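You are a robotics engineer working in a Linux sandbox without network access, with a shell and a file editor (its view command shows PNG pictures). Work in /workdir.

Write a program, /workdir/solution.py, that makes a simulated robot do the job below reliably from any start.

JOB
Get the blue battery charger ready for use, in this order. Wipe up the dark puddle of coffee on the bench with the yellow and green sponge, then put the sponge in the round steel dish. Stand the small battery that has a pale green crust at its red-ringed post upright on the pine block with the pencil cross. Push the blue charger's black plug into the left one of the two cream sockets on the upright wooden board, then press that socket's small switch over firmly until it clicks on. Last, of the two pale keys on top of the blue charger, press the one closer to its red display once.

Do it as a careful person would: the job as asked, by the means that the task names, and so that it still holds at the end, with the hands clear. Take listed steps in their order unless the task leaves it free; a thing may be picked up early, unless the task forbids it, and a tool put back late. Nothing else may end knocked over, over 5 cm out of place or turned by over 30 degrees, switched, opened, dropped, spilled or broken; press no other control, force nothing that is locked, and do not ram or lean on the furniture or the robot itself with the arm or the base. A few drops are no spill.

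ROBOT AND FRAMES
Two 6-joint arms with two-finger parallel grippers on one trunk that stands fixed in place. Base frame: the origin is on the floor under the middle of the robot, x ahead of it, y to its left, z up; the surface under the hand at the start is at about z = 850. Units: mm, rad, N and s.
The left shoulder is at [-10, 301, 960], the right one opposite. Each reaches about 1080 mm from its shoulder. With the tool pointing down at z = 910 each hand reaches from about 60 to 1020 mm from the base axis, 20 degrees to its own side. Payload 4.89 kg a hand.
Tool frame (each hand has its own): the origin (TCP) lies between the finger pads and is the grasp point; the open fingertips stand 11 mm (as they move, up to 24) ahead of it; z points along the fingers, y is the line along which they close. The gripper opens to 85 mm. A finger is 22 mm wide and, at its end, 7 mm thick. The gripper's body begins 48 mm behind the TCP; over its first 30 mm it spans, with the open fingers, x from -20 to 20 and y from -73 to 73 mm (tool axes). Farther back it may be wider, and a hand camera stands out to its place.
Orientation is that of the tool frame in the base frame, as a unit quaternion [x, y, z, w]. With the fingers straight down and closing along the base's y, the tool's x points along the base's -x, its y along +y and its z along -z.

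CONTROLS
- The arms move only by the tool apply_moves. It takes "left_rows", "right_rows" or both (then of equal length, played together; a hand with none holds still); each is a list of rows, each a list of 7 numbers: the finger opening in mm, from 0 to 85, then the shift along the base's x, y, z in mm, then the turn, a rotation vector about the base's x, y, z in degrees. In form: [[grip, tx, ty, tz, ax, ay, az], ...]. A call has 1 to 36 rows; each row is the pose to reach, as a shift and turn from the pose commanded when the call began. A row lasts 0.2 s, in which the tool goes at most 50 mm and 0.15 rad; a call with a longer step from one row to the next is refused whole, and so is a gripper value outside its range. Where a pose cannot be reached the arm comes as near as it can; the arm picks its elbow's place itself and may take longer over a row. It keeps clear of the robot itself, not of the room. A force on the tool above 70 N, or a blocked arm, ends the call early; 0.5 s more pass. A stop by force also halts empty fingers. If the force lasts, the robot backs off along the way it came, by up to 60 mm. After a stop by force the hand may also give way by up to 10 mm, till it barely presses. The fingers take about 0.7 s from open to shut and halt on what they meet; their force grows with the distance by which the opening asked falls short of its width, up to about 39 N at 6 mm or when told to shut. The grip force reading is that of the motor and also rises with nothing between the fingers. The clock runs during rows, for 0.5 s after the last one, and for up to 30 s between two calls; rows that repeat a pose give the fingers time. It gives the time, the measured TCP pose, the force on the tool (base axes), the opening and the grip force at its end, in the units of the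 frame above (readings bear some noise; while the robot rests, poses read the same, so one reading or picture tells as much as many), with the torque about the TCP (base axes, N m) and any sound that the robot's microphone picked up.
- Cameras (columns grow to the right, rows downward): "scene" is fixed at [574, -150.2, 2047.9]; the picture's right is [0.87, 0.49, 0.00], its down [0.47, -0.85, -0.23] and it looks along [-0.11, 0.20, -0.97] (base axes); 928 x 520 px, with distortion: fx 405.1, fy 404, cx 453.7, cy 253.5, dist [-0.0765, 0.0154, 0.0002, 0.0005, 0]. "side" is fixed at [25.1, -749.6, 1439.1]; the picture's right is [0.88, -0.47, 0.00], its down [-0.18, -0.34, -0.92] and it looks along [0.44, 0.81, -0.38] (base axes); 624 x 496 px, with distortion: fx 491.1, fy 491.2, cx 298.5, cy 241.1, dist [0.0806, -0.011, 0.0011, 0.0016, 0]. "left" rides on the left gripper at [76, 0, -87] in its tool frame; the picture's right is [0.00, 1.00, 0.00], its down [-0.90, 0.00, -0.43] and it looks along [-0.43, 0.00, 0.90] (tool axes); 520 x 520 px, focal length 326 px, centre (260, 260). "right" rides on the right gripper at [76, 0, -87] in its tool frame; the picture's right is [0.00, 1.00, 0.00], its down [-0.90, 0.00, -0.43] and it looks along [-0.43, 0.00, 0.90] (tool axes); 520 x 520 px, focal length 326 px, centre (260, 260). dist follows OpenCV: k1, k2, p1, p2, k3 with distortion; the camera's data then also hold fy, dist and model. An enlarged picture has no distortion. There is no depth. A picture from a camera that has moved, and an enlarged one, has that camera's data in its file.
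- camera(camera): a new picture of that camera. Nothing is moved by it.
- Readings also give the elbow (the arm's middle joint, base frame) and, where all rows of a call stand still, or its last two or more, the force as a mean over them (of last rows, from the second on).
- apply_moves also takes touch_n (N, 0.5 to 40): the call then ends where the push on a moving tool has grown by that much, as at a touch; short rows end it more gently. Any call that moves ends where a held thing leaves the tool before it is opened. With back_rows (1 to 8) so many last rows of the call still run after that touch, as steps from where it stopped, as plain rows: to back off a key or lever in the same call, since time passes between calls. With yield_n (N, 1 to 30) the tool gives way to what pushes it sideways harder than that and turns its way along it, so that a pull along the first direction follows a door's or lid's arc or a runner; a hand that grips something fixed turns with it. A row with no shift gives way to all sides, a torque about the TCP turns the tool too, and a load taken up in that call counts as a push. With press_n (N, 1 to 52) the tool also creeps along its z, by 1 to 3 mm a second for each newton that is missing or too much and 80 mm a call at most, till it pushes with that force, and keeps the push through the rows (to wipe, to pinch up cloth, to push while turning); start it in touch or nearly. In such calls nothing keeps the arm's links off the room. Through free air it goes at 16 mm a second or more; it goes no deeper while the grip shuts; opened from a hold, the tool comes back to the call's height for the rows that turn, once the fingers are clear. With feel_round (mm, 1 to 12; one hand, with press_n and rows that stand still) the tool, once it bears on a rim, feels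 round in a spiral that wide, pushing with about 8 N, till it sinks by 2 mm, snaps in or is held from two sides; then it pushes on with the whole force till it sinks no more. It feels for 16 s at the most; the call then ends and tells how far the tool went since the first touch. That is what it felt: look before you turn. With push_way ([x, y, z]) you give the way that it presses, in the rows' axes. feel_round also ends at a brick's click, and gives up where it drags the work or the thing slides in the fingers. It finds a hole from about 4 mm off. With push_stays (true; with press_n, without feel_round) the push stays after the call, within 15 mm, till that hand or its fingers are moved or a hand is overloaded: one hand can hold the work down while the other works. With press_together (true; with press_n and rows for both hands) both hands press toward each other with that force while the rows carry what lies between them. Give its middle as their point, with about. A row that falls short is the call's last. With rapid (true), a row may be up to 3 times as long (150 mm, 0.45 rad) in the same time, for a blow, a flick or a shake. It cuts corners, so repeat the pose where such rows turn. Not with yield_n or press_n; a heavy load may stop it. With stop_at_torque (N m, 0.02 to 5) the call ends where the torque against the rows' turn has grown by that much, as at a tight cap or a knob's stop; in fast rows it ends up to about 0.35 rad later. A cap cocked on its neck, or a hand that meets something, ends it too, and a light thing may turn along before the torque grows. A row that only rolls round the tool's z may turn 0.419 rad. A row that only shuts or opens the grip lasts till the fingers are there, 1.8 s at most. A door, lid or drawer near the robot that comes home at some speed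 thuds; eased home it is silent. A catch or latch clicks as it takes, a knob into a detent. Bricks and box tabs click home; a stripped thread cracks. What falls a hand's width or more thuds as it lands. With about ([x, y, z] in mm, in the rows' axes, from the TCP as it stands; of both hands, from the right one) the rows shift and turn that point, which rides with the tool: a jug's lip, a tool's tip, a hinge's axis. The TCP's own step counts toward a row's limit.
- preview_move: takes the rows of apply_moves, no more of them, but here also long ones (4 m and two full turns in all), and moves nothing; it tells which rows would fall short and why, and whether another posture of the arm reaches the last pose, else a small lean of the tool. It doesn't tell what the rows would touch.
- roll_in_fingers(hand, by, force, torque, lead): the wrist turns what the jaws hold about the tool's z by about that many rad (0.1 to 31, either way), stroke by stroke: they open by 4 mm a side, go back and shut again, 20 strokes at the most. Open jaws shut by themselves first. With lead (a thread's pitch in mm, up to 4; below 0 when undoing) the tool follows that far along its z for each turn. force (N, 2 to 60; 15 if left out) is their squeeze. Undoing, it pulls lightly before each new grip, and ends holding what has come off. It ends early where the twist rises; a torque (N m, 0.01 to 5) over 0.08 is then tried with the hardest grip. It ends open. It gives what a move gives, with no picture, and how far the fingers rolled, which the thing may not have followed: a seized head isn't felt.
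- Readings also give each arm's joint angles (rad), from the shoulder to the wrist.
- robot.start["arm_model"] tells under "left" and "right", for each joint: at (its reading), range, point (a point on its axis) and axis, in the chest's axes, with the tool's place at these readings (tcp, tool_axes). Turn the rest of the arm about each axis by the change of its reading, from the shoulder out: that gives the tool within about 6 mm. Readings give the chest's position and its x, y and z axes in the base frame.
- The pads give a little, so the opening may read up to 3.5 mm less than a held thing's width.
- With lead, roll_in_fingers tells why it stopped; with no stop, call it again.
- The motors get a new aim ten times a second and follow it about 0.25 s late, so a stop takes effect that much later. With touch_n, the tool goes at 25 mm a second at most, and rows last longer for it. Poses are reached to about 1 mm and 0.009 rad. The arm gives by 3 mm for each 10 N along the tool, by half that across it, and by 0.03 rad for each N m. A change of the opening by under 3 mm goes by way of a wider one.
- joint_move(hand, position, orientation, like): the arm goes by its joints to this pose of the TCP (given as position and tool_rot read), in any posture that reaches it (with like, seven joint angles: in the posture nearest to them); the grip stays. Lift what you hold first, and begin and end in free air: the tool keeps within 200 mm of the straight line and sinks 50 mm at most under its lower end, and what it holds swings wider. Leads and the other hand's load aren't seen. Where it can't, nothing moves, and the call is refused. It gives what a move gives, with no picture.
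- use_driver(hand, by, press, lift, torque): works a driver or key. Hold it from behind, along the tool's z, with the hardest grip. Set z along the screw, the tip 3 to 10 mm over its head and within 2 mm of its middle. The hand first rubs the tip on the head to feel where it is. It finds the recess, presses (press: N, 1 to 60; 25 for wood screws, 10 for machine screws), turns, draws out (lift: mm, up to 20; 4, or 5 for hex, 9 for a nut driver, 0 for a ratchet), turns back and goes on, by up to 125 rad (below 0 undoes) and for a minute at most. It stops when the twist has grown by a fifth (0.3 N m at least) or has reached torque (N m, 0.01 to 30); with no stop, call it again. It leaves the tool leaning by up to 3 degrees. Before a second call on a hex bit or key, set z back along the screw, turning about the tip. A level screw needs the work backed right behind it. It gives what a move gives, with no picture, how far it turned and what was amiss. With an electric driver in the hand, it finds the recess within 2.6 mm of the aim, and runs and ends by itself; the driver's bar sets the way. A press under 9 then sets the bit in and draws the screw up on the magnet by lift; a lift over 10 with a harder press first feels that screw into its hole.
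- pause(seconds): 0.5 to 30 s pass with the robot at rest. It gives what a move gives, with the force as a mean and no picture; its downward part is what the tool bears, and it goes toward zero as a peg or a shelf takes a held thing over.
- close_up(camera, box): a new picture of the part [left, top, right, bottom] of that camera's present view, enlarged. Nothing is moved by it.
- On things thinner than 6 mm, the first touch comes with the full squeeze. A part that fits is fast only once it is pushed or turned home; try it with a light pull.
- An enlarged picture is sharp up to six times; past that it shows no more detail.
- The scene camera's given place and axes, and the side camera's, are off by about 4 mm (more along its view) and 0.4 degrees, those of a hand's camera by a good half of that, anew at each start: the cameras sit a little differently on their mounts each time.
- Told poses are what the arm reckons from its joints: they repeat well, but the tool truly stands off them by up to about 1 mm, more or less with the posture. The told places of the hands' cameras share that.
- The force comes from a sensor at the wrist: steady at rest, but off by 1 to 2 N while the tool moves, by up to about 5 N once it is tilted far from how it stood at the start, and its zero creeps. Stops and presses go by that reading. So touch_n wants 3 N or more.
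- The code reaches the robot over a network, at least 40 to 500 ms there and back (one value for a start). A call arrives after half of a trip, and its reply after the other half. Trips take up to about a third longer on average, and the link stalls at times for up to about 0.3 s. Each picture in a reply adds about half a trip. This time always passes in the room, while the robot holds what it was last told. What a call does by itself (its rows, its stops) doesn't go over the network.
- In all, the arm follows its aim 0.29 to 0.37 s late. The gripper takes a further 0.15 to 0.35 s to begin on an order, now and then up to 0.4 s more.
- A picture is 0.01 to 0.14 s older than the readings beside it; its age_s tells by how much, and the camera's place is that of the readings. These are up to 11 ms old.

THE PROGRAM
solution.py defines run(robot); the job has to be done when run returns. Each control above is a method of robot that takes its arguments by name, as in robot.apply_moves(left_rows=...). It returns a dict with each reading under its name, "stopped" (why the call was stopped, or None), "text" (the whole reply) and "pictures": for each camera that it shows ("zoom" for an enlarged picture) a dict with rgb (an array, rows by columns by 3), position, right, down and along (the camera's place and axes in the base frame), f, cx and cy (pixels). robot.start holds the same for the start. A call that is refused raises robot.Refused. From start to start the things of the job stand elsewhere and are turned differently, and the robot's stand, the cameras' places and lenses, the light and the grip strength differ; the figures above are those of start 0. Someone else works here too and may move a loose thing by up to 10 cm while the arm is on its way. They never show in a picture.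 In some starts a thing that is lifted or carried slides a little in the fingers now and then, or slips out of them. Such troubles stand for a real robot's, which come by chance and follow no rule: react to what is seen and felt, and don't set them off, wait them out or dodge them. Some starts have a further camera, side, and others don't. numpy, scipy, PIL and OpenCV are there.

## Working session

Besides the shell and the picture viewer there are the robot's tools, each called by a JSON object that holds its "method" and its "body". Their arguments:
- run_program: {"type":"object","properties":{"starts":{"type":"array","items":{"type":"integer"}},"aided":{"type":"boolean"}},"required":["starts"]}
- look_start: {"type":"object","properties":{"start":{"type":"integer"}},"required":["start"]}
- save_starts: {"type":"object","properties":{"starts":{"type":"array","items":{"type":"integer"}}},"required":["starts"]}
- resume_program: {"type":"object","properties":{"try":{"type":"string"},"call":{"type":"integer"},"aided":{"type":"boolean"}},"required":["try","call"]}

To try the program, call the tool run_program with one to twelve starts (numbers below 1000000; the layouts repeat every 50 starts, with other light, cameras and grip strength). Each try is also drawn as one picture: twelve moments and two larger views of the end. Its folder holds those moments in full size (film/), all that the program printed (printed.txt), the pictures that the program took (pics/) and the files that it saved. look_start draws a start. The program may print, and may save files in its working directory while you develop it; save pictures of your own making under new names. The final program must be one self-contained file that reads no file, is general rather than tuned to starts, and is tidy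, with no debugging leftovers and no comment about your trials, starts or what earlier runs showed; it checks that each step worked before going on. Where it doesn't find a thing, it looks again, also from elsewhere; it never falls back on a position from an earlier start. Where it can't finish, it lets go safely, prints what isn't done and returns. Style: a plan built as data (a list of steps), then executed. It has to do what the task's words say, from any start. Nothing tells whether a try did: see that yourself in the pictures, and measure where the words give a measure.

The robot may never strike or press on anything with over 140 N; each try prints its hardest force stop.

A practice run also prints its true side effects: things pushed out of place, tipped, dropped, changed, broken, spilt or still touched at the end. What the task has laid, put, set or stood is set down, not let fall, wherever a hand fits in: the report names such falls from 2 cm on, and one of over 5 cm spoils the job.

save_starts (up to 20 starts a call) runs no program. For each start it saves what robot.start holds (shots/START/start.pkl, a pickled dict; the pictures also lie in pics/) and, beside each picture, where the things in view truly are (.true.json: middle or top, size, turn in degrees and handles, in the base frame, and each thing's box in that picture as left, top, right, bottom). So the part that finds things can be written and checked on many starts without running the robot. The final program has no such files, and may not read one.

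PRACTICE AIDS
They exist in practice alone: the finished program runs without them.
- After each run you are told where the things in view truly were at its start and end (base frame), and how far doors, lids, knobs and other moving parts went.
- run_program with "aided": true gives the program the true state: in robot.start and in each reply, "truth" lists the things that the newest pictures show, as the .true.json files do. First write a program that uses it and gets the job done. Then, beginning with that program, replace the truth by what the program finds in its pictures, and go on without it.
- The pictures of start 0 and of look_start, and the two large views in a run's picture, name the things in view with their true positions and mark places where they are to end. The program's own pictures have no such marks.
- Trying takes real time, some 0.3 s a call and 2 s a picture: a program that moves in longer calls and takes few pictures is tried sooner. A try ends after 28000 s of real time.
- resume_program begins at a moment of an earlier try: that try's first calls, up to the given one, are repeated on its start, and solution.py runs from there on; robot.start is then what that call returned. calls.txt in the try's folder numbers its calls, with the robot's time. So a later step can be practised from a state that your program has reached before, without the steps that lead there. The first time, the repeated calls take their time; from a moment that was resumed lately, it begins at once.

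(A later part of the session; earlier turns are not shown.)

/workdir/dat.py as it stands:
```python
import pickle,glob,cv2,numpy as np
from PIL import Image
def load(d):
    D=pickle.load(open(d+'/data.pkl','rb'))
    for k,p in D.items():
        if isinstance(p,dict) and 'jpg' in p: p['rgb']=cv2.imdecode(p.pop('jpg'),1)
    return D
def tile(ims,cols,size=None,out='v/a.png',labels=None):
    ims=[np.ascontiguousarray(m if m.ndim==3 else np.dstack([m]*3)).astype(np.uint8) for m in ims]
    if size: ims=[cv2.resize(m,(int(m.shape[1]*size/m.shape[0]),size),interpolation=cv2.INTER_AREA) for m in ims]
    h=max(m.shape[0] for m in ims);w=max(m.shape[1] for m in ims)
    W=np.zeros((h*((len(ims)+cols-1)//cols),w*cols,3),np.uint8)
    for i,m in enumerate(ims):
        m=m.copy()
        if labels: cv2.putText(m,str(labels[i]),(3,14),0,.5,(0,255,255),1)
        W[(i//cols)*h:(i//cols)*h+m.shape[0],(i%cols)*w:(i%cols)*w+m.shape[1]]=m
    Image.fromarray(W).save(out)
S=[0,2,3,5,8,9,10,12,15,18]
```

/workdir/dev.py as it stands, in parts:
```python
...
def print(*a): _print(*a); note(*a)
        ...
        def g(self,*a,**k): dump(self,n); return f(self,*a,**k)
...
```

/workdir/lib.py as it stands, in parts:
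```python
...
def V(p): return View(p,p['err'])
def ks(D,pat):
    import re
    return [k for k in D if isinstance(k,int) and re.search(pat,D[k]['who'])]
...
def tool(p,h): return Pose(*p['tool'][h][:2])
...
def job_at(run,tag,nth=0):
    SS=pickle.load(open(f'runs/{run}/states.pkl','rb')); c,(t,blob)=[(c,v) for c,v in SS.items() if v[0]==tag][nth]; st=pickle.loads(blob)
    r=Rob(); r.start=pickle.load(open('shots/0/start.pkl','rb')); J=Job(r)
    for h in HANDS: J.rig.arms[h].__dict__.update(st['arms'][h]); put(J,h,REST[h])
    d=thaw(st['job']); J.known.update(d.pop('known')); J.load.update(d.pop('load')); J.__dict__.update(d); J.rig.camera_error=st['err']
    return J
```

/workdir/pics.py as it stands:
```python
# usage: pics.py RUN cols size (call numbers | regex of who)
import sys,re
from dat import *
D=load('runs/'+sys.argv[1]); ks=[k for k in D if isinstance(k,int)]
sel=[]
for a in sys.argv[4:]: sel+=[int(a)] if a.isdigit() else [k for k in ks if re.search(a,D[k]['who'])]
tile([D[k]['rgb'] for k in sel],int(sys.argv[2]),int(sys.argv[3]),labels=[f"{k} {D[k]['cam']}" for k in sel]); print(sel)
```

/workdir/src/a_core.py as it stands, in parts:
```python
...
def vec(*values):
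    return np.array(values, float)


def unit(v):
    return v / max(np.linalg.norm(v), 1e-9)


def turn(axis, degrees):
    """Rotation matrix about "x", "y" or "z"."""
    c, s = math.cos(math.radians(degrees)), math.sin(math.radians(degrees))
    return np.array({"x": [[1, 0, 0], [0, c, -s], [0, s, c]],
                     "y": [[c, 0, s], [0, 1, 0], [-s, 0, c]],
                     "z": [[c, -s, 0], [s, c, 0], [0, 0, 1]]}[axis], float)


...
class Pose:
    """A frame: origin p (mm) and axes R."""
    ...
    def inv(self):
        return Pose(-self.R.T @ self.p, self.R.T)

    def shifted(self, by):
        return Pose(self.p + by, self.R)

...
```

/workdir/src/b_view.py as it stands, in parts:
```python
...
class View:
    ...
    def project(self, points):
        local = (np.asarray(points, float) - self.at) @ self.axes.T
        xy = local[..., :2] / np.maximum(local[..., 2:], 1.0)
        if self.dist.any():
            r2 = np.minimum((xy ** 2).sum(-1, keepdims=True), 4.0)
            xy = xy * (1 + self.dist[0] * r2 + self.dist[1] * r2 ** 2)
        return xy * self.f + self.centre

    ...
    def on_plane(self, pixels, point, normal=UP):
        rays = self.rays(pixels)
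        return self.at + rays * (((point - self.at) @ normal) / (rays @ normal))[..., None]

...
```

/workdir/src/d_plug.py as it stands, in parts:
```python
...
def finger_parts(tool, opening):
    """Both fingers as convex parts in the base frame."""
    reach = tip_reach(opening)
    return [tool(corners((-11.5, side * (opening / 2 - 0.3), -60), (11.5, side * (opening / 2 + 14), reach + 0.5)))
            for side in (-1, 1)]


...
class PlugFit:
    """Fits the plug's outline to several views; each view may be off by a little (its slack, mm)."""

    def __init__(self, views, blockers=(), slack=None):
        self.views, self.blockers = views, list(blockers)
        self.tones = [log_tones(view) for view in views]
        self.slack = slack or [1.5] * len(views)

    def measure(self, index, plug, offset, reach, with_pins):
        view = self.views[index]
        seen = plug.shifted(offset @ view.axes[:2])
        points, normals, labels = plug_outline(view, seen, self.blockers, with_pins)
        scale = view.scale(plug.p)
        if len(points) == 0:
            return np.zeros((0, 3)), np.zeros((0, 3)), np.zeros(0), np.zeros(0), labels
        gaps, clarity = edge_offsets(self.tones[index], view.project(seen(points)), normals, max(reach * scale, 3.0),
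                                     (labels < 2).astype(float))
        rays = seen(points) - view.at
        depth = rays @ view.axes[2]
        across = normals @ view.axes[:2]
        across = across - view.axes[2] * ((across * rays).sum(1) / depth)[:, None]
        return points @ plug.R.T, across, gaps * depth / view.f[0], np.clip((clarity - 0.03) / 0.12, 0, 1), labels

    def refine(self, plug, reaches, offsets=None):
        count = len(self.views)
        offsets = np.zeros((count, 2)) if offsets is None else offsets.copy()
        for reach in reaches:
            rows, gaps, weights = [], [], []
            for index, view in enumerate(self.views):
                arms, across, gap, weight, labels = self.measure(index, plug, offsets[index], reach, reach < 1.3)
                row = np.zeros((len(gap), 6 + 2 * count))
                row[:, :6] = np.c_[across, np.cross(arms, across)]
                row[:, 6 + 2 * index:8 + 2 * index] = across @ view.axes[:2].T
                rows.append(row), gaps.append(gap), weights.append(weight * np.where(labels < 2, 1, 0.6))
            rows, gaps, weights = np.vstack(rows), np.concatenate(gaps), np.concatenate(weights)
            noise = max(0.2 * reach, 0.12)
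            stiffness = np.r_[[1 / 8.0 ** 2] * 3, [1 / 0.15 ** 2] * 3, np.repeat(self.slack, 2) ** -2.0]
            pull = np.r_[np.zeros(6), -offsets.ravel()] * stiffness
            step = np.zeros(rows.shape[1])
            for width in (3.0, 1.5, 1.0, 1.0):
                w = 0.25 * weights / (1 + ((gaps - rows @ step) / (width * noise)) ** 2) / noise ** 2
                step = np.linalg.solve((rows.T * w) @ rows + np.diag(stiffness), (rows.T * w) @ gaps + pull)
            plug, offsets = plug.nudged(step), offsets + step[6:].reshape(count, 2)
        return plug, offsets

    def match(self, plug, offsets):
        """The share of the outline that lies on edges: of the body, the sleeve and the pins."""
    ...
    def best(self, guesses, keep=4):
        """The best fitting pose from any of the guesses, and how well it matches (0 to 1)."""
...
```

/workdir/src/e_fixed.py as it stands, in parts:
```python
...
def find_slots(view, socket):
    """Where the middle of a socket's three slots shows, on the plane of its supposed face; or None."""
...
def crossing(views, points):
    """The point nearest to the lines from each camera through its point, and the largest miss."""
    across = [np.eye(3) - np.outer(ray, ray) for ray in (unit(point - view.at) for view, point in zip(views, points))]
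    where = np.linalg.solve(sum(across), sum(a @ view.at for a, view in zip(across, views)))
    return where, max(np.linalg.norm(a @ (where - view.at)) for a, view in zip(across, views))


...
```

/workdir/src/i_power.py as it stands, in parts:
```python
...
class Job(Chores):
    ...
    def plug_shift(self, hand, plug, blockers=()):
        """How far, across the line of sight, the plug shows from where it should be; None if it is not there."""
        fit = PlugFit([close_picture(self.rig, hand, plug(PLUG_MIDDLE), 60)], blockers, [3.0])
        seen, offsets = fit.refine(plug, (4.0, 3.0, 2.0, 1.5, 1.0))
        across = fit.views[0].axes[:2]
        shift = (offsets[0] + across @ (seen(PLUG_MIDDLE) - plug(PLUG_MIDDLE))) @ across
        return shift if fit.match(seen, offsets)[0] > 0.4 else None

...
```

{"method": "resume_program", "body": {"try": "009_start1", "call": 91, "aided": true}}

```text
start 1: the program ran to its end; ended at 570 s after 161 calls; force stops 0; side effects: blue plug is still touched; picture: runs/010_start1/film.png
truly, at the start (base frame, mm): sponge middle [292.0, 88.0, 866.0]; steel parts dish middle [397.0, 247.0, 871.0], turned 4.0 degrees; gate battery middle [500.0, -292.0, 897.0], turned -120.0 degrees; marked pine block middle [334.0, -85.0, 867.0], turned 143.0 degrees; blue charger plug middle [499.0, -99.0, 871.0], turned -163.0 degrees; inner bench outlet middle [648.0, -300.0, 1003.0], turned -90.0 degrees; inner bench outlet switch middle [625.0, -295.0, 1033.0], turned to 0.0 degrees (shut 0.0, open 48.0); rate key middle [781.0, 224.0, 940.0], slid to -0.0 (shut 0.0, open 2.0); outer bench outlet switch middle [625.0, -395.0, 1033.0], turned to 0.0 degrees (shut 0.0, open 48.0); cartridge fuse middle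 [384.0, -295.0, 857.0], turned -105.0 degrees; cartridge fuse middle [384.0, -220.0, 857.0], turned -80.0 degrees; blue charger mains cord middle [593.0, 65.0, 882.0]; wood chip middle [543.0, -95.0, 852.0], turned -120.0 degrees; alarm battery middle [510.0, -550.0, 897.0], turned -98.0 degrees
truly, at the end (base frame, mm): sponge middle [402.0, 248.0, 880.0]; steel parts dish middle [397.0, 247.0, 871.0], turned 4.0 degrees; gate battery middle [335.0, -86.0, 932.0], turned -37.0 degrees; marked pine block middle [334.0, -85.0, 867.0], turned 143.0 degrees; blue charger plug middle [609.0, -300.0, 974.0], turned -90.0 degrees; inner bench outlet middle [648.0, -300.0, 1003.0], turned -90.0 degrees; inner bench outlet switch middle [625.0, -295.0, 1033.0], turned to 0.0 degrees (shut 0.0, open 48.0); rate key middle [781.0, 224.0, 940.0], slid to -0.0 (shut 0.0, open 2.0); outer bench outlet switch middle [625.0, -395.0, 1033.0], turned to 0.0 degrees (shut 0.0, open 48.0); blue charger mains cord middle [597.0, -111.0, 888.0]; wood chip middle [543.0, -95.0, 852.0], turned -120.0 degrees; blue charger red clamp lever middle [738.0, -118.0, 859.0], turned to -0.0 degrees (shut 0.0, open 28.0); blue charger red clamp middle [759.0, -136.0, 859.0], turned 18.0 degrees; blue charger red lead middle [770.0, -84.0, 890.0]; cartridge fuse middle [384.0, -295.0, 857.0], turned -105.0 degrees; cartridge fuse middle [384.0, -220.0, 857.0], turned -80.0 degrees
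truly, parts that move: inner bench outlet switch turns from 0 (shut) to 48 (open) degrees: 0 at the start, 0 to 0 on the way, 0 at the end; rate key slides from 0 (shut) to 2 (open) mm: -0 at the start, -0 to -0 on the way, -0 at the end; outer bench outlet switch turns from 0 (shut) to 48 (open) degrees: 0 at the start, 0 to 0 on the way, 0 at the end; start key slides from 0 (shut) to 2 (open) mm: -0 at the start, -0 to -0 on the way, -0 at the end; blue charger black clamp lever turns from 0 (shut) to 28 (open) degrees: -0 at the start, -0 to -0 on the way, -0 at the end; blue charger red clamp lever turns from 0 (shut) to 28 (open) degrees: -0 at the start, -0 to -0 on the way, -0 at the end; drill trigger slides from 0 (shut) to 7 (open) mm: -0 at the start, -0 to -0 on the way, -0 at the end; multimeter dial turns from 0 (shut) to 180 (open) degrees: 0 at the start, 0 to 0 on the way, 0 at the end
```

{"method": "resume_program", "body": {"try": "009_start15", "call": 94, "aided": true}}

```text
start 15: the program ran to its end; ended at 592 s after 172 calls; force stops 0; side effects: blue plug is still touched; picture: runs/011_start15/film.png
truly, at the start (base frame, mm): sponge middle [327.0, 192.0, 866.0]; steel parts dish middle [363.0, 520.0, 871.0], turned -176.0 degrees; gate battery middle [456.0, -201.0, 897.0], turned -88.0 degrees; marked pine block middle [324.0, 53.0, 867.0], turned 167.0 degrees; blue charger plug middle [531.0, 24.0, 870.0], turned -130.0 degrees; inner bench outlet middle [648.0, -200.0, 1003.0], turned -90.0 degrees; inner bench outlet switch middle [625.0, -195.0, 1033.0], turned to 0.0 degrees (shut 0.0, open 48.0); rate key middle [781.0, 324.0, 940.0], slid to -0.0 (shut 0.0, open 2.0); outer bench outlet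 switch middle [625.0, -295.0, 1033.0], turned to 0.0 degrees (shut 0.0, open 48.0); cartridge fuse middle [384.0, -120.0, 857.0], turned -80.0 degrees; cartridge fuse middle [384.0, -195.0, 857.0], turned -105.0 degrees
truly, at the end (base frame, mm): sponge middle [367.0, 519.0, 880.0]; steel parts dish middle [363.0, 520.0, 871.0], turned -176.0 degrees; gate battery middle [328.0, 54.0, 932.0], turned -13.0 degrees; marked pine block middle [324.0, 53.0, 867.0], turned 167.0 degrees; blue charger plug middle [622.0, -200.0, 978.0], turned -89.0 degrees; inner bench outlet middle [648.0, -200.0, 1003.0], turned -90.0 degrees; inner bench outlet switch middle [625.0, -195.0, 1033.0], turned to 0.0 degrees (shut 0.0, open 48.0); rate key middle [781.0, 324.0, 940.0], slid to -0.0 (shut 0.0, open 2.0); outer bench outlet switch middle [625.0, -295.0, 1033.0], turned to 0.0 degrees (shut 0.0, open 48.0); blue charger mains cord middle [696.0, -79.0, 899.0]; wood chip middle [547.0, -2.0, 852.0], turned -135.0 degrees; blue charger red clamp lever middle [736.0, -22.0, 859.0], turned to -0.0 degrees (shut 0.0, open 28.0); blue charger red clamp middle [757.0, -41.0, 861.0], turned 17.0 degrees; blue charger red lead middle [769.0, 13.0, 891.0]; cartridge fuse middle [384.0, -195.0, 857.0], turned -105.0 degrees; cartridge fuse middle [384.0, -120.0, 857.0], turned -80.0 degrees
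truly, parts that move: inner bench outlet switch turns from 0 (shut) to 48 (open) degrees: 0 at the start, 0 to 0 on the way, 0 at the end; rate key slides from 0 (shut) to 2 (open) mm: -0 at the start, -0 to -0 on the way, -0 at the end; outer bench outlet switch turns from 0 (shut) to 48 (open) degrees: 0 at the start, 0 to 0 on the way, 0 at the end; start key slides from 0 (shut) to 2 (open) mm: -0 at the start, -0 to -0 on the way, -0 at the end; blue charger black clamp lever turns from 0 (shut) to 28 (open) degrees: -0 at the start, -0 to -0 on the way, -0 at the end; blue charger red clamp lever turns from 0 (shut) to 28 (open) degrees: -0 at the start, -0 to -0 on the way, -0 at the end; drill trigger slides from 0 (shut) to 7 (open) mm: -0 at the start, -0 to -0 on the way, -0 at the end; drill chuck turns from 0 (shut) to 360 (open) degrees: 0 at the start, 0 to 0 on the way, 0 at the end
```

{"method": "resume_program", "body": {"try": "009_start12", "call": 96, "aided": true}}

```text
start 12: the program ran to its end; ended at 512 s after 172 calls; force stops 0; side effects: blue plug is still touched; picture: runs/012_start12/film.png
truly, at the start (base frame, mm): sponge middle [317.0, 116.0, 866.0]; steel parts dish middle [530.0, 293.0, 871.0], turned 49.0 degrees; gate battery middle [506.0, -255.0, 897.0], turned 90.0 degrees; marked pine block middle [390.0, -21.0, 867.0], turned 177.0 degrees; blue charger plug middle [559.0, -10.0, 875.0], turned -91.0 degrees; inner bench outlet middle [698.0, -300.0, 1003.0], turned -90.0 degrees; inner bench outlet switch middle [675.0, -295.0, 1033.0], turned to 0.0 degrees (shut 0.0, open 48.0); rate key middle [831.0, 224.0, 940.0], slid to -0.0 (shut 0.0, open 2.0); cartridge fuse middle [434.0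, -220.0, 857.0], turned -80.0 degrees
truly, at the end (base frame, mm): sponge middle [533.0, 290.0, 880.0]; steel parts dish middle [530.0, 293.0, 871.0], turned 49.0 degrees; gate battery middle [395.0, -21.0, 932.0], turned 177.0 degrees; marked pine block middle [390.0, -21.0, 867.0], turned 177.0 degrees; blue charger plug middle [658.0, -299.0, 974.0], turned -97.0 degrees; inner bench outlet middle [698.0, -300.0, 1003.0], turned -90.0 degrees; inner bench outlet switch middle [675.0, -295.0, 1033.0], turned to 0.0 degrees (shut 0.0, open 48.0); rate key middle [831.0, 224.0, 940.0], slid to -0.0 (shut 0.0, open 2.0); outer bench outlet switch middle [675.0, -395.0, 1033.0], turned to 0.0 degrees (shut 0.0, open 48.0); blue charger mains cord middle [741.0, -139.0, 879.0]; blue charger red clamp lever middle [787.0, -147.0, 860.0], turned to -0.0 degrees (shut 0.0, open 28.0); wood chip middle [593.0, -95.0, 852.0], turned -120.0 degrees; blue charger red clamp middle [814.0, -152.0, 861.0], turned 48.0 degrees; blue charger red lead middle [828.0, -99.0, 890.0]; cartridge fuse middle [434.0, -295.0, 857.0], turned -105.0 degrees; cartridge fuse middle [434.0, -220.0, 857.0], turned -80.0 degrees
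truly, parts that move: inner bench outlet switch turns from 0 (shut) to 48 (open) degrees: 0 at the start, 0 to 0 on the way, 0 at the end; rate key slides from 0 (shut) to 2 (open) mm: -0 at the start, -0 to -0 on the way, -0 at the end; start key slides from 0 (shut) to 2 (open) mm: -0 at the start, -0 to -0 on the way, -0 at the end; blue charger black clamp lever turns from 0 (shut) to 28 (open) degrees: -0 at the start, -0 to -0 on the way, -0 at the end; blue charger red clamp lever turns from 0 (shut) to 28 (open) degrees: -0 at the start, -0 to -0 on the way, -0 at the end; multimeter dial turns from 0 (shut) to 180 (open) degrees: 0 at the start, 0 to 0 on the way, 0 at the end; outer bench outlet switch turns from 0 (shut) to 48 (open) degrees: 0 at the start, 0 to 0 on the way, 0 at the end; spray bottle trigger turns from 0 (shut) to 20 (open) degrees: -0 at the start, -0 to -0 on the way, -0 at the end
```

```bash
cd /workdir; for r in 010_start1 011_start15 012_start12; do echo == $r; grep "PROBE\|# fit" runs/$r/log.txt | cut -c1-220;  grep "PUSH" runs/$r/log.txt | cut -c10-120 | head -16; done; python3 pics.py 010_start1 4 390 exp_insert
```

```text
== 010_start1
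   # fit 0.78 [0.78 0.83 0.72] [ 553.49 -299.8   986.64] z [ 1.   -0.01 -0.01] x [-0.01  0.   -1.  ] vs first guess 0.64 [2.7  0.12 0.2 ] off [2.03 2.64 0.21]
   # PROBE 0 (-1.1,+0.1)>(-1.5,-0.6) d+1.5T | (-1.1,-0.2)>(-0.3,-0.4) d+1.7T | (+0.5,-0.3)>(+0.7,-0.5) d+1.3T | (+0.7,+0.0)>(+1.0,-0.5) d+1.4T | (+1.7,-0.6)>(+1.1,+0.1) d+1.4T
   # PROBE -0.9 (-2.2,-0.3)>(-1.3,-1.1) d+1.4T | (-0.9,-1.1)>(-0.7,-1.0) d+1.2T | (-0.1,-0.8)>(+0.1,-1.7) d+1.3T | (+2.1,-0.5)>(+0.9,-0.8) d+1.5T | (+1.8,-0.2)>(+1.8,-0.6) d+1.2T
   # PROBE 0.9 (-2.4,+1.6)>(-1.4,+0.3) d+1.4T | (+0.2,+1.2)>(-0.6,+0.2) d+1.3T | (+0.2,+0.6)>(+0.8,+1.2) d+1.5T | (+1.3,+0.8)>(+0.9,+0.3) d+1.3T | (+2.2,+0.5)>(+2.5,+0.8) d+1.1T
   # PROBE -1.8 (-1.6,-2.3)>(-1.4,-1.9) d+1.3T | (-1.2,-1.0)>(-1.0,-2.4) d+1.4T | (+0.3,-2.1)>(+0.0,-1.8) d+1.3T | (+1.5,-1.4)>(+1.2,-1.8) d+1.1T | (+2.5,-1.8)>(+2.1,-2.1) d+1.2T
   # PROBE 1.8 (-2.1,+1.5)>(-2.1,+1.7) d+1.4T | (-1.1,+1.8)>(-1.0,+0.8) d+1.1T | (-0.2,+2.5)>(-0.3,+1.5) d+1.1T | (+1.1,+2.3)>(+0.9,+1.5) d+1.0T | (+1.6,+1.9)>(+2.0,+1.1) d+1.0T
   # PROBE -2.7 (-1.8,-2.9)>(-2.0,-2.2) d+1.0T | (-1.2,-2.2)>(-0.4,-3.5) d+0.9T | (+0.4,-2.5)>(+0.8,-2.1) d+0.8T | (+0.9,-2.7)>(+0.8,-2.8) d+1.0T | (+1.2,-3.1)>(+1.7,-2.7) d+1.0T
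   # PROBE best -0.0 -0.45
 d-2.7 y-0.0 z-0.6 [-2.  -0.3  0.2] [0.11, -0.05, 0.06] 34.0 None 0.31
 d-0.9 y+0.0 z+0.4 [-5.4 -0.2  0.4] [0.06, -0.06, 0.0] 34.0 None 0.39
 d-0.9 y+0.0 z+0.3 [-10.1  -1.3   0. ] [0.1, 0.01, -0.01] 34.0 None 0.34
 d-0.8 y+0.1 z+0.2 [-14.2  -1.3   1.3] [0.15, 0.05, 0.06] 34.0 None 0.43
 d-0.8 y+0.2 z+0.0 [-21.1  -0.2   2.6] [0.14, 0.09, 0.12] 34.0 None 0.41
 d-1.0 y+0.0 z-0.2 [-27.9  -1.8   1.9] [0.06, 0.07, -0.07] 34.0 None 0.2
 d-1.0 y+0.0 z-0.3 [-34.3   0.    0.7] [0.09, 0.17, 0.02] 34.0 None 0.43
 d-0.9 y+0.1 z-0.5 [-41.   -2.    1.1] [0.09, 0.28, -0.01] 34.0 None 0.29
 d-0.5 y+0.3 z-0.9 [-43.5  -1.7  -1.6] [0.01, 0.47, -0.09] 34.0 None 0.22
 d+1.9 y+0.6 z-0.4 [-44.   -0.6  -3. ] [0.08, 0.32, 0.01] 34.4 None 0.26
 d+2.7 y+0.3 z-1.0 [-45.7   1.4  -3.2] [0.11, 0.36, 0.09] 34.8 None 0.28
 d+6.6 y+0.5 z-0.7 [-42.6   1.6  -4.5] [0.15, 0.53, 0.11] 35.1 None 0.22
 d+7.2 y+0.3 z+0.2 [-46.1   3.1  -4.5] [0.12, 0.62, 0.11] 35.1 None 0.22
 d+9.0 y+0.1 z+0.8 [-45.4   3.2  -2.2] [0.14, 0.64, 0.12] 35.5 None 0.17
 d+10.1 y+0.3 z+0.8 [-48.3   2.9   0.2] [0.14, 0.58, 0.15] 35.9 None 0.17
== 011_start15
   # fit 0.76 [0.75 0.83 0.77] [ 550.38 -199.58  986.5 ] z [ 1.   -0.01 -0.01] x [-0.01  0.02 -1.  ] vs first guess 1.37 [ 1.09 -0.04 -0.67] off [0.74 1.21 0.08]
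   # PROBE 0 (-2.0,-0.1)>(-1.1,+0.1) d+1.5T | (-1.6,+0.4)>(-1.3,+0.7) d+1.7T | (-0.1,-0.4)>(+0.1,+0.3) d+1.7T | (+1.3,+0.8)>(+1.6,-0.3) d+1.7T | (+1.2,-0.1)>(+1.4,-0.2) d+1.5T
   # PROBE -0.9 (-1.7,-0.5)>(-1.9,-1.1) d+1.9T | (+0.0,-0.7)>(-1.1,-0.7) d+1.5T | (-0.3,-1.0)>(+0.1,-0.7) d+1.6T | (+0.6,-0.8)>(+0.7,-0.9) d+1.5T | (+1.5,-1.0)>(+1.6,-1.4) d+1.7T
   # PROBE 0.9 (-1.6,+0.4)>(-2.1,+1.3) d+1.6T | (-0.5,+0.7)>(-1.1,+0.5) d+1.5T | (-0.2,+1.6)>(+0.2,+0.7) d+1.6T | (+0.9,+0.6)>(+1.0,+1.4) d+1.4T | (+2.0,+0.5)>(+1.8,+0.5) d+1.6T
   # PROBE -1.8 (-1.8,-2.4)>(-2.2,-1.4) d+1.5T | (-0.8,-1.2)>(-1.2,-1.7) d+1.5T | (+0.6,-1.3)>(+0.3,-1.8) d+1.5T | (+0.6,-1.6)>(+0.7,-2.2) d+1.6T | (+2.0,-1.6)>(+2.3,-2.6) d+1.5T
   # PROBE 1.8 (-2.5,+2.4)>(-2.1,+1.7) d+1.5T | (-0.8,+1.7)>(-0.7,+2.0) d+1.4T | (-0.2,+1.9)>(+0.1,+1.6) d+1.6T | (+0.3,+2.2)>(+0.4,+1.6) d+1.6T | (+2.5,+2.0)>(+1.4,+1.8) d+1.6T
   # PROBE -2.7 (-2.0,-3.0)>(-1.6,-2.2) d+1.4T | (-0.2,-2.5)>(-0.7,-2.9) d+1.3T | (+0.1,-3.5)>(-0.9,-2.6) d+1.6T | (+0.8,-2.7)>(+1.0,-2.8) d+1.5T | (+1.7,-2.4)>(+1.2,-3.2) d+1.4T
   # PROBE best -0.0 -0.45
 d-2.3 y-0.3 z+0.2 [ 0.2 -1.4  1.4] [0.28, 0.22, 0.26] 34.8 None 0.19
 d-1.0 y-0.1 z-0.0 [ 0.7 -1.2  2.1] [0.22, 0.37, 0.21] 34.8 None 0.33
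 d+1.0 y-0.0 z-0.3 [ 0.4 -0.5  2. ] [0.18, 0.31, 0.12] 34.8 None 0.23
 d+1.3 y+0.1 z-0.2 [-5.8 -1.   1.7] [0.21, 0.34, 0.09] 34.8 None 0.33
 d+1.3 y+0.2 z-0.2 [-11.9  -1.5   1.7] [0.19, 0.4, 0.06] 34.8 None 0.33
 d+1.3 y+0.1 z-0.2 [-15.4  -2.4   1.7] [0.19, 0.48, 0.07] 34.8 None 0.22
 d+1.4 y+0.1 z-0.2 [-21.2  -1.9   1.4] [0.19, 0.45, 0.04] 34.8 None 0.18
 d+1.4 y+0.2 z-0.1 [-27.4  -2.5   1. ] [0.19, 0.44, 0.01] 34.8 None 0.31
 d+1.4 y+0.2 z-0.1 [-33.1  -0.6   1.3] [0.16, 0.58, 0.03] 34.8 None 0.5
 d+1.5 y+0.2 z-0.2 [-39.1  -1.    1.6] [0.24, 0.67, 0.11] 34.8 None 0.34
 d+2.2 y+0.2 z+0.1 [-43.3  -1.7   1.7] [0.24, 0.72, 0.16] 34.8 None 0.33
 d+3.6 y+0.2 z+0.8 [-43.5  -1.9   1.7] [0.23, 0.77, 0.18] 35.1 None 0.19
 d+6.4 y+0.3 z+0.8 [-43.1  -2.3   3.2] [0.26, 0.76, 0.18] 35.5 None 0.21
 d+8.0 y+0.1 z+1.4 [-44.4   0.    5.5] [0.29, 0.82, 0.31] 35.9 None 0.26
 d+21.1 y-0.7 z+0.6 [-10.6   0.2   6.1] [0.34, 0.37, 0.14] 36.5 None 1.18
 d+21.2 y-0.6 z+0.4 [-10.7  -2.3   6.3] [0.23, 0.34, 0.11] 36.5 None 0.3
== 012_start12
   # fit 0.78 [0.78 0.84 0.67] [ 604.04 -299.49  984.88] z [ 1.   -0.01 -0.01] x [-0.01  0.01 -1.  ] vs first guess 1.26 [ 3.79 -0.09 -1.64] off [5.03 4.28 0.16]
   # PROBE 0 (-2.0,-0.0)>(-1.1,+0.7) d+4.2  | (-1.2,-0.1)>(-0.4,+0.3) d+4.1T | (+0.3,-0.8)>(+0.1,-0.0) d+4.1  | (+1.2,-0.0)>(+0.7,-0.0) d+4.2  | (+1.8,+0.5)>(+2.3,-0.2) d+4.1T
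   # PROBE -0.9 (-2.0,-0.8)>(-2.0,-1.0) d+4.5  | (-0.3,-0.1)>(-0.9,-1.3) d+4.5  | (-0.8,-1.0)>(+0.2,-0.3) d+4.5T | (+0.6,-0.8)>(+0.7,-0.5) d+4.4T | (+1.6,-0.6)>(+2.2,-1.3) d+4.2T
   # PROBE 0.9 (-1.8,+0.7)>(-2.2,+1.0) d+4.4T | (-0.9,+0.5)>(-1.0,+1.6) d+4.1T | (-0.2,+0.6)>(+0.8,+1.3) d+4.5T | (+1.0,+0.2)>(+0.5,+1.5) d+4.5T | (+2.4,+0.8)>(+2.1,+1.0) d+4.3 
   # PROBE -1.8 (-1.1,-1.8)>(-1.9,-1.8) d+4.2T | (-0.9,-2.2)>(-0.7,-2.4) d+4.4T | (+0.9,-1.7)>(+0.3,-1.8) d+4.4T | (+1.3,-1.6)>(+0.8,-1.9) d+4.7T | (+1.9,-2.2)>(+1.7,-1.8) d+4.8 
   # PROBE 1.8 (-1.4,+2.1)>(-2.6,+1.6) d+4.5  | (-0.2,+1.5)>(-1.1,+2.0) d+4.8  | (+0.5,+2.1)>(-0.1,+2.0) d+4.6  | (+1.3,+2.2)>(+0.8,+1.8) d+4.5T | (+2.9,+1.8)>(+1.2,+1.6) d+4.3T
   # PROBE -2.7 (-2.1,-2.8)>(-1.9,-2.4) d+4.6  | (-1.2,-2.9)>(-1.2,-2.2) d+3.8T | (+0.2,-3.3)>(-0.3,-2.6) d+4.3  | (+0.5,-2.4)>(+1.1,-2.5) d+4.3T | (+2.5,-3.3)>(+1.2,-3.5) d+5.0 
   # PROBE best 0.03 -0.37
 d-3.3 y-0.3 z+0.1 [-1.7 -0.3  0. ] [0.11, -0.17, 0.01] 33.9 None 0.4
 d-0.7 y+0.3 z+0.0 [-1.5 -0.2 -0.4] [0.11, -0.17, 0.01] 33.9 None 0.34
 d+1.3 y+0.2 z+0.2 [-1.3  0.3 -0.4] [0.04, -0.16, -0.05] 33.9 None 0.36
 d+3.1 y-0.4 z+0.1 [-1.4  0.4  0. ] [0.04, -0.14, -0.06] 33.9 None 0.25
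 d+4.4 y+0.2 z-0.0 [-5.7 -1.2 -0.8] [0.06, -0.11, -0.03] 33.9 None 0.23
 d+5.0 y+0.3 z+0.8 [-8.9  0.1  0.9] [0.07, -0.05, 0.01] 33.9 None 0.1
 d+6.9 y-0.1 z+0.3 [-9.7  0.4  2.6] [0.06, 0.01, 0.0] 33.9 None 0.2
 d+8.6 y+0.2 z-1.8 [-10.6   0.2   0.2] [0.02, 0.05, -0.06] 33.9 None 0.08
 d+8.6 y+0.2 z-1.6 [-15.6  -0.8  -0.4] [0.07, 0.15, -0.05] 33.9 None 0.47
 d+9.5 y+0.3 z+0.9 [-21.    0.6   0. ] [0.09, 0.23, 0.01] 33.9 None 0.49
 d+9.8 y+1.2 z+1.3 [-26.7   2.3   0.6] [0.06, 0.19, -0.01] 33.9 None 0.2
 d+10.8 y+1.4 z+0.2 [-28.2   5.6   0.1] [0.12, 0.24, 0.11] 33.9 None 0.1
 d+11.7 y+0.7 z-0.2 [-30.2   7.9   0.2] [0.11, 0.28, 0.15] 34.5 None 0.37
 d+13.3 y-0.1 z-0.1 [-30.3   7.3   0.3] [0.2, 0.37, 0.24] 34.8 None 0.37
 d+15.6 y+0.0 z-0.1 [-30.5   6.9  -0.1] [0.21, 0.25, 0.25] 35.1 None 0.35
 d+17.7 y-0.1 z-0.2 [-29.9   6.9  -0.1] [0.16, 0.4, 0.17] 35.7 None 0.36
[94, 96, 97, 100, 102, 104, 105, 228, 230, 232, 233, 251, 252]
```

View /workdir/v/a.png

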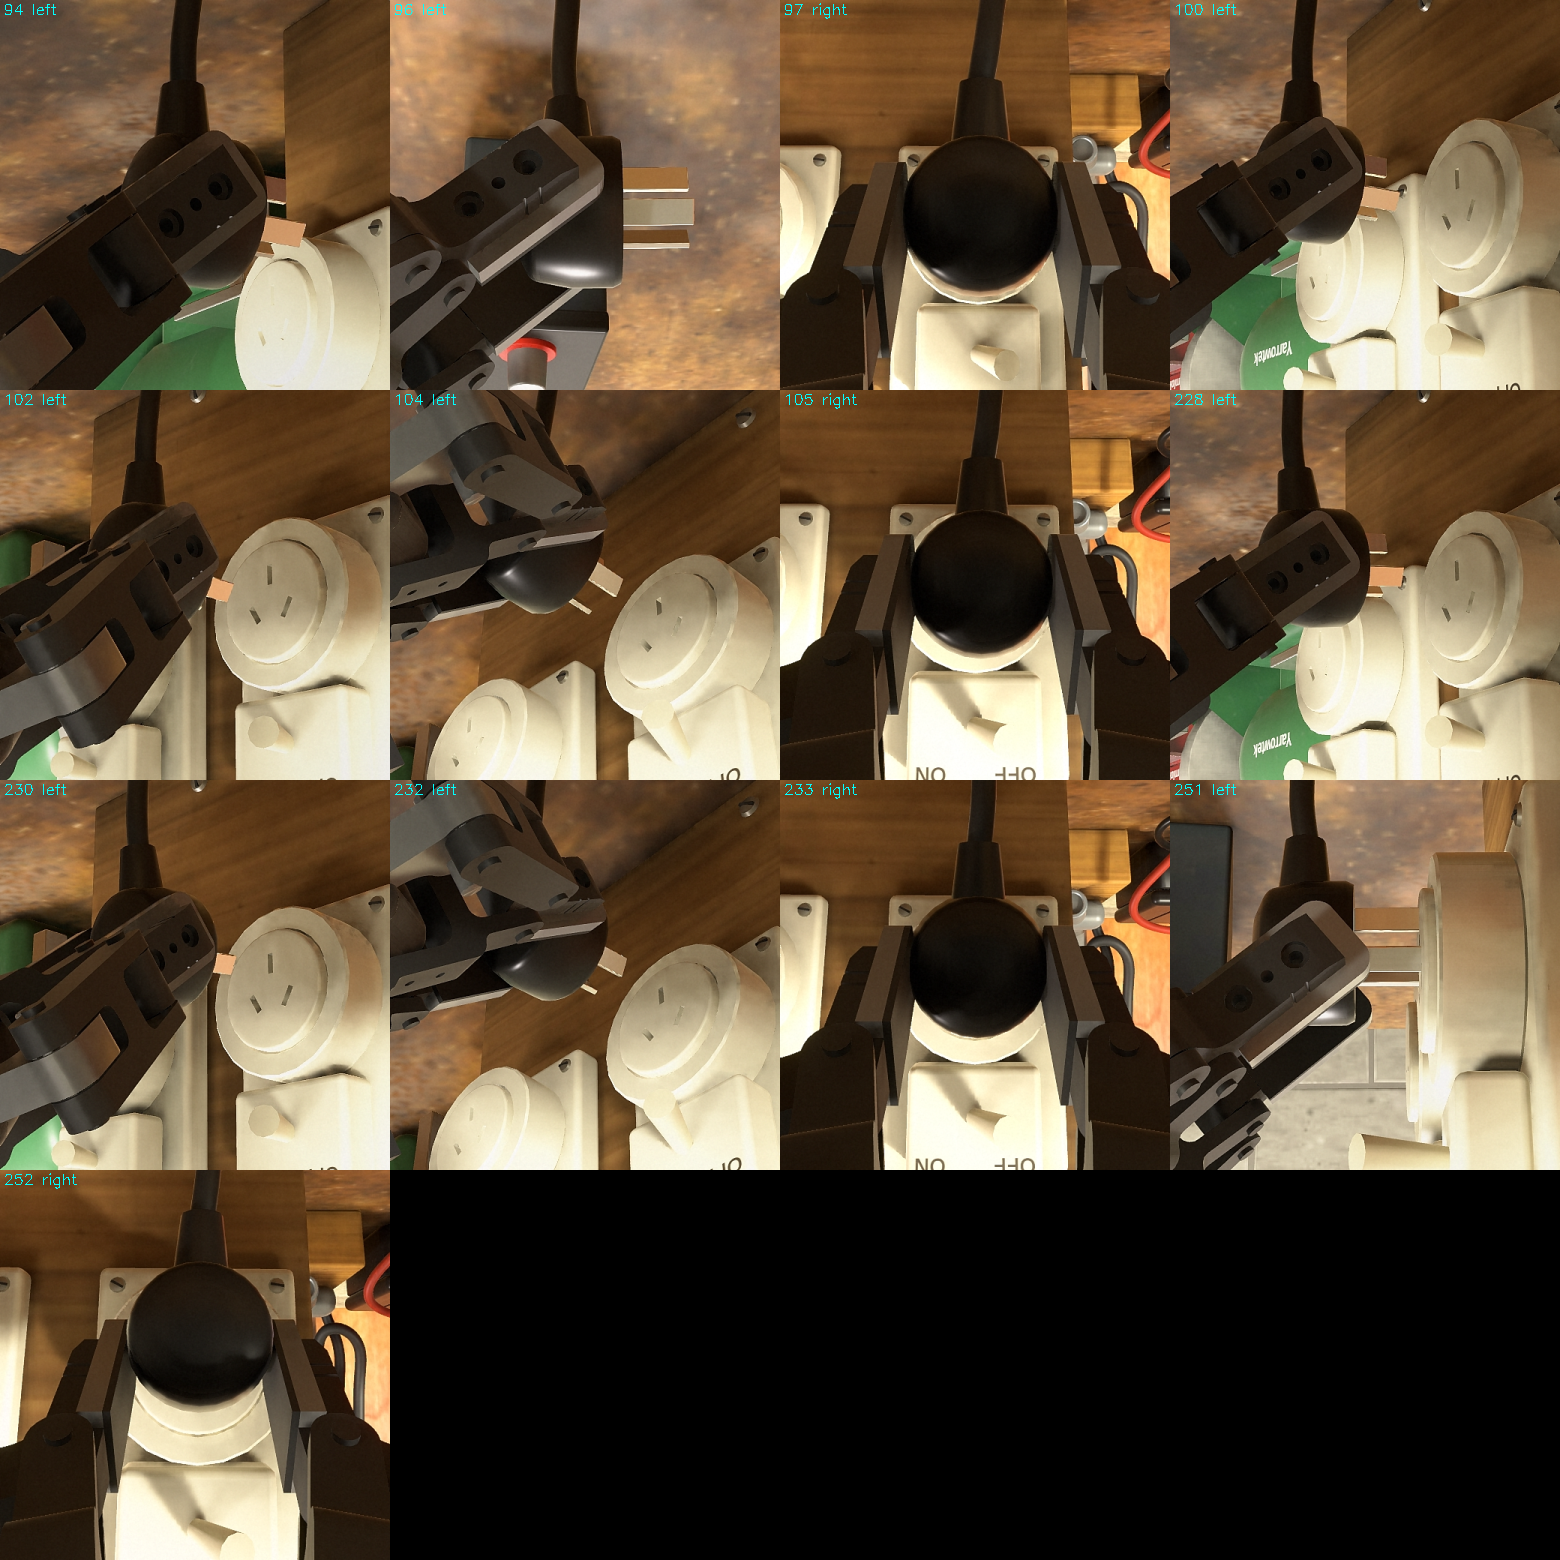

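```bash
cd /workdir
python3 - <<'E'
def sub(f,a,b,n=1):
    s=open(f).read(); assert s.count(a)>=1,(f,a); open(f,'w').write(s.replace(a,b,n))
f='src/d_plug.py'
sub(f,'''"""Fits the plug's outline to several views; each view may be off by a little (its slack, mm)."""''','''"""Fits the plug's outline to several views.

    Each view has offsets of its own (mm): two by which it is off, within its slack, and one by which its edges spread."""''')
sub(f,"seen = plug.shifted(offset @ view.axes[:2])","seen = plug.shifted(offset[:2] @ view.axes[:2])")
sub(f,"return points @ plug.R.T, across, gaps * depth / view.f[0], np.clip","gaps = gaps * depth / view.f[0] - offset[2] * (labels < 2)\n        return points @ plug.R.T, across, gaps, np.clip")
sub(f,"np.zeros((count, 2))","np.zeros((count, 3))")
sub(f,"6 + 2 * count","6 + 3 * count")
sub(f,"row[:, 6 + 2 * index:8 + 2 * index] = across @ view.axes[:2].T","row[:, 6 + 3 * index:9 + 3 * index] = np.c_[across @ view.axes[:2].T, labels < 2]")
sub(f,"np.repeat(self.slack, 2) ** -2.0]","np.ravel([(slack, slack, 0.2) for slack in self.slack]) ** -2.0]")
sub(f,"reshape(count, 2)","reshape(count, 3)")
sub('src/i_power.py',"(offsets[0] + across","(offsets[0, :2] + across")
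E
cat > /tmp/t.py <<'E'
exec(open('lib.py').read())
np.set_printoptions(precision=2,suppress=True,linewidth=200)
for run,src in (('010_start1','009_start1'),('011_start15','009_start15'),('012_start12','009_start12')):
    D=load('runs/'+run); K=ks(D,'exp_insert'); J=job_at(src,'insert_plug'); so=J.known['sockets']; print('==',run,so.p,J.rig.camera_error)
    inside=J.held['right'][1]; w=J.held['right'][2]
    for name,kk in (('stage',K[0:3]),('near',K[3:7]),('near2',K[7:11])):
        T=tool(D[kk[-1]],'right'); views=[V(D[k]) for k in kk]
        fit=PlugFit(views,finger_parts(T,w),[2.0]*(len(kk)-1)+[0.4]); g=T@inside
        p,s=fit.best([g]+([Pose(g.p,g.R@turn('y',a)) for a in (10,-10)] if name=='near2' else []))
        print(name,'%.2f'%s,fit.match(p,fit.offsets),'vs held',p.p-g.p,'rot',np.degrees(Rotation.from_matrix(p.R@g.R.T).as_rotvec()),'off',fit.offsets.ravel())
        if name=='stage': inside=T.inv()@p; continue
        vs=[];pts=[]
        for v,o in zip(views[:-1],fit.offsets):
            v.at=v.at-0*o[0]; q=find_slots(v,so)
            if q is None: print('  none'); continue
            d=-(o[:2]@v.axes[:2]); v.at=v.at+d; q=q+d; vs.append(v); pts.append(q)
            print('   on plane',v.on_plane(v.project(q),so.p,vec(1,0,0))-so.p,'ray',unit(q-v.at))
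        if len(vs)>1: c,m=crossing(vs,pts); print('   socket rel',c-so.p,'miss %.2f'%m)
E
python3 /tmp/t.py
```

```text
== 010_start1 [ 630.6  -299.58  986.53] {'left': array([ 0.13, -2.3 , -0.07]), 'right': array([-0.99, -1.36,  0.94])}
stage 0.78 [0.76 0.85 0.76] vs held [1.97 0.34 0.19] rot [ 0.26  0.46 -0.56] off [-1.27 -0.58  0.09 -1.62 -0.1  -0.22 -0.17 -0.04 -0.11]
near 0.76 [0.77 0.87 0.57] vs held [-0.37 -0.03  0.01] rot [ 0.02 -0.03  0.2 ] off [-1.01 -0.01  0.16 -0.35 -0.58  0.17  0.09 -1.1  -0.25 -0.01  0.07 -0.12]
   on plane [ 0.    1.48 -1.02] ray [ 0.55 -0.78 -0.3 ]
   on plane [ 0.    1.37 -1.06] ray [ 0.73 -0.62 -0.29]
   on plane [ 0.    0.45 -0.91] ray [ 0.6  -0.49 -0.64]
   socket rel [ 0.87  0.21 -1.5 ] miss 0.37
near2 0.79 [0.82 0.88 0.56] vs held [ 2.23  0.07 -3.17] rot [-0.4   7.53  0.17] off [-1.6  -1.43  0.15 -0.92 -1.63  0.18 -0.36 -1.89 -0.26 -0.07  0.2  -0.05]
   on plane [0.  2.5 0.2] ray [ 0.55 -0.78 -0.3 ]
   on plane [0.   2.07 0.11] ray [ 0.72 -0.62 -0.29]
   on plane [0.   1.04 0.69] ray [ 0.6  -0.49 -0.63]
   socket rel [ 1.57  0.27 -0.63] miss 0.40
== 011_start15 [ 629.11 -199.46  987.17] {'left': array([-0.8 ,  0.09, -0.1 ]), 'right': array([1.27, 0.38, 0.37])}
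stage 0.79 [0.78 0.84 0.77] vs held [ 0.97 -0.06 -0.56] rot [ 0.93  0.52 -1.19] off [-0.31  0.7  -0.13  0.57  1.16 -0.18  0.03 -0.08 -0.01]
near 0.75 [0.78 0.78 0.62] vs held [-0.14  0.09 -0.3 ] rot [0.01 0.03 0.15] off [ 0.11  0.56 -0.06 -0.55  0.74 -0.1   0.06  1.17 -0.21  0.07 -0.07 -0.01]
   on plane [ 0.    1.63 -0.61] ray [ 0.55 -0.78 -0.3 ]
   on plane [ 0.    1.15 -0.82] ray [ 0.72 -0.63 -0.29]
   on plane [0.   0.36 0.06] ray [ 0.59 -0.5  -0.63]
   socket rel [ 1.6  -0.64 -1.5 ] miss 0.29
near2 0.77 [0.8  0.77 0.64] vs held [ 0.39 -0.1  -0.68] rot [-0.14 -0.14  0.16] off [-0.11  0.55 -0.06 -0.85  0.47 -0.09 -0.05  0.71 -0.22  0.06 -0.04 -0.01]
   on plane [ 0.    2.08 -0.38] ray [ 0.55 -0.78 -0.3 ]
   on plane [ 0.    1.55 -0.74] ray [ 0.72 -0.63 -0.3 ]
   on plane [0.   0.65 0.36] ray [ 0.59 -0.5  -0.63]
   socket rel [ 1.95 -0.59 -1.53] miss 0.38
== 012_start12 [ 680.45 -300.05  986.77] {'left': array([-0.42, -0.58,  0.07]), 'right': array([ 1.45,  0.9 , -1.91])}
stage 0.76 [0.74 0.84 0.72] vs held [ 2.21 -0.08 -1.51] rot [ 0.44  0.51 -1.02] off [-3.66  2.45  0.01 -2.43  2.73 -0.27  0.06 -0.18 -0.19]
near 0.78 [0.82 0.81 0.55] vs held [-3.53  0.14 -1.07] rot [0.05 9.59 0.32] off [ 0.1   1.8  -0.06 -0.86  1.83 -0.   -0.4   2.1  -0.24  0.16 -0.19 -0.21]
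   on plane [ 0.   -5.39 -1.82] ray [ 0.54 -0.79 -0.29]
   on plane [ 0.   -3.06 -1.45] ray [ 0.72 -0.63 -0.29]
   on plane [ 0.   -3.46 -3.31] ray [ 0.59 -0.5  -0.63]
   socket rel [-2.92 -0.85 -0.23] miss 0.26
near2 0.38 [0.49 0.2  0.12] vs held [-3.43 -0.28  1.16] rot [  7.38 -15.5   -2.13] off [-0.5   2.13 -0.1  -0.15  1.74 -0.01  0.58  1.41  0.03  0.09 -0.19  0.21]
   on plane [ 0.   -4.87 -1.86] ray [ 0.54 -0.79 -0.29]
   on plane [ 0.   -3.72 -1.48] ray [ 0.72 -0.63 -0.29]
   on plane [ 0.   -4.84 -3.38] ray [ 0.59 -0.5  -0.63]
   socket rel [-1.81 -2.6  -0.95] miss 0.54
```

```bash
cd /workdir; ls -l --time-style=full-iso exp1.py runs/01[012]*/{log.txt,film.png} runs/009_start{0,12}/{log.txt,film.png} | cut -c30-; head -5 runs/010_start1/calls.txt; python3 - <<E
import subprocess
E
grep -n "PUSH" runs/012_start12/log.txt | tail -10 | cut -c10-120
```

```text
137 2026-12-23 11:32:45.984099120 +0000 exp1.py
277 1970-01-01 00:00:00.000000000 +0000 runs/009_start0/film.png
773 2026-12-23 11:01:33.796183198 +0000 runs/009_start0/log.txt
810 1970-01-01 00:00:00.000000000 +0000 runs/009_start12/film.png
368 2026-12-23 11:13:14.572151727 +0000 runs/009_start12/log.txt
730 1970-01-01 00:00:00.000000000 +0000 runs/010_start1/film.png
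870 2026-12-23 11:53:21.972043613 +0000 runs/010_start1/log.txt
408 1970-01-01 00:00:00.000000000 +0000 runs/011_start15/film.png
720 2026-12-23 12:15:04.451985120 +0000 runs/011_start15/log.txt
376 1970-01-01 00:00:00.000000000 +0000 runs/012_start12/film.png
464 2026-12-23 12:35:49.211929219 +0000 runs/012_start12/log.txt
1 3.4 s apply_moves
2 4.0 s camera
3 10.0 s apply_moves
4 10.5 s camera
5 14.9 s camera
PUSH d+19.9 y-0.2 z-0.2 [-30.1   8.5  -0.3] [0.16, 0.47, 0.16] 35.7 None 0.49
PUSH d+20.0 y-0.4 z-0.1 [-29.8   7.1  -0.7] [0.11, 0.35, 0.08] 35.7 None 0.14
PUSH d+21.5 y-0.2 z-0.2 [-30.1   6.3  -0.4] [0.11, 0.41, 0.07] 36.0 None 0.29
PUSH d+21.6 y-0.4 z-0.5 [-27.9   6.   -0.6] [0.08, 0.31, 0.03] 36.0 None 0.22
PUSH d+21.6 y-0.5 z-0.5 [-25.2   5.5  -0.8] [0.08, 0.28, 0.0] 36.0 None 0.2
PUSH d+21.6 y-0.6 z-0.6 [-22.2   4.8  -1. ] [0.05, 0.26, -0.01] 36.0 None 0.22
PUSH d+21.5 y-0.6 z-0.5 [-21.3   1.1  -0.5] [0.05, 0.29, -0.05] 36.0 None 0.23
PUSH d+21.5 y-0.5 z-0.3 [-19.1   0.2  -0.6] [0.06, 0.22, -0.03] 36.0 None 0.24
PUSH d+21.5 y-0.3 z-0.2 [-16.1  -1.1  -0.9] [0.06, 0.16, -0.04] 36.0 None 0.43
PUSH d+21.6 y-0.1 z+0.6 [-13.2  -2.    0.1] [0.07, 0.22, -0.03] 36.0 None 0.23
```

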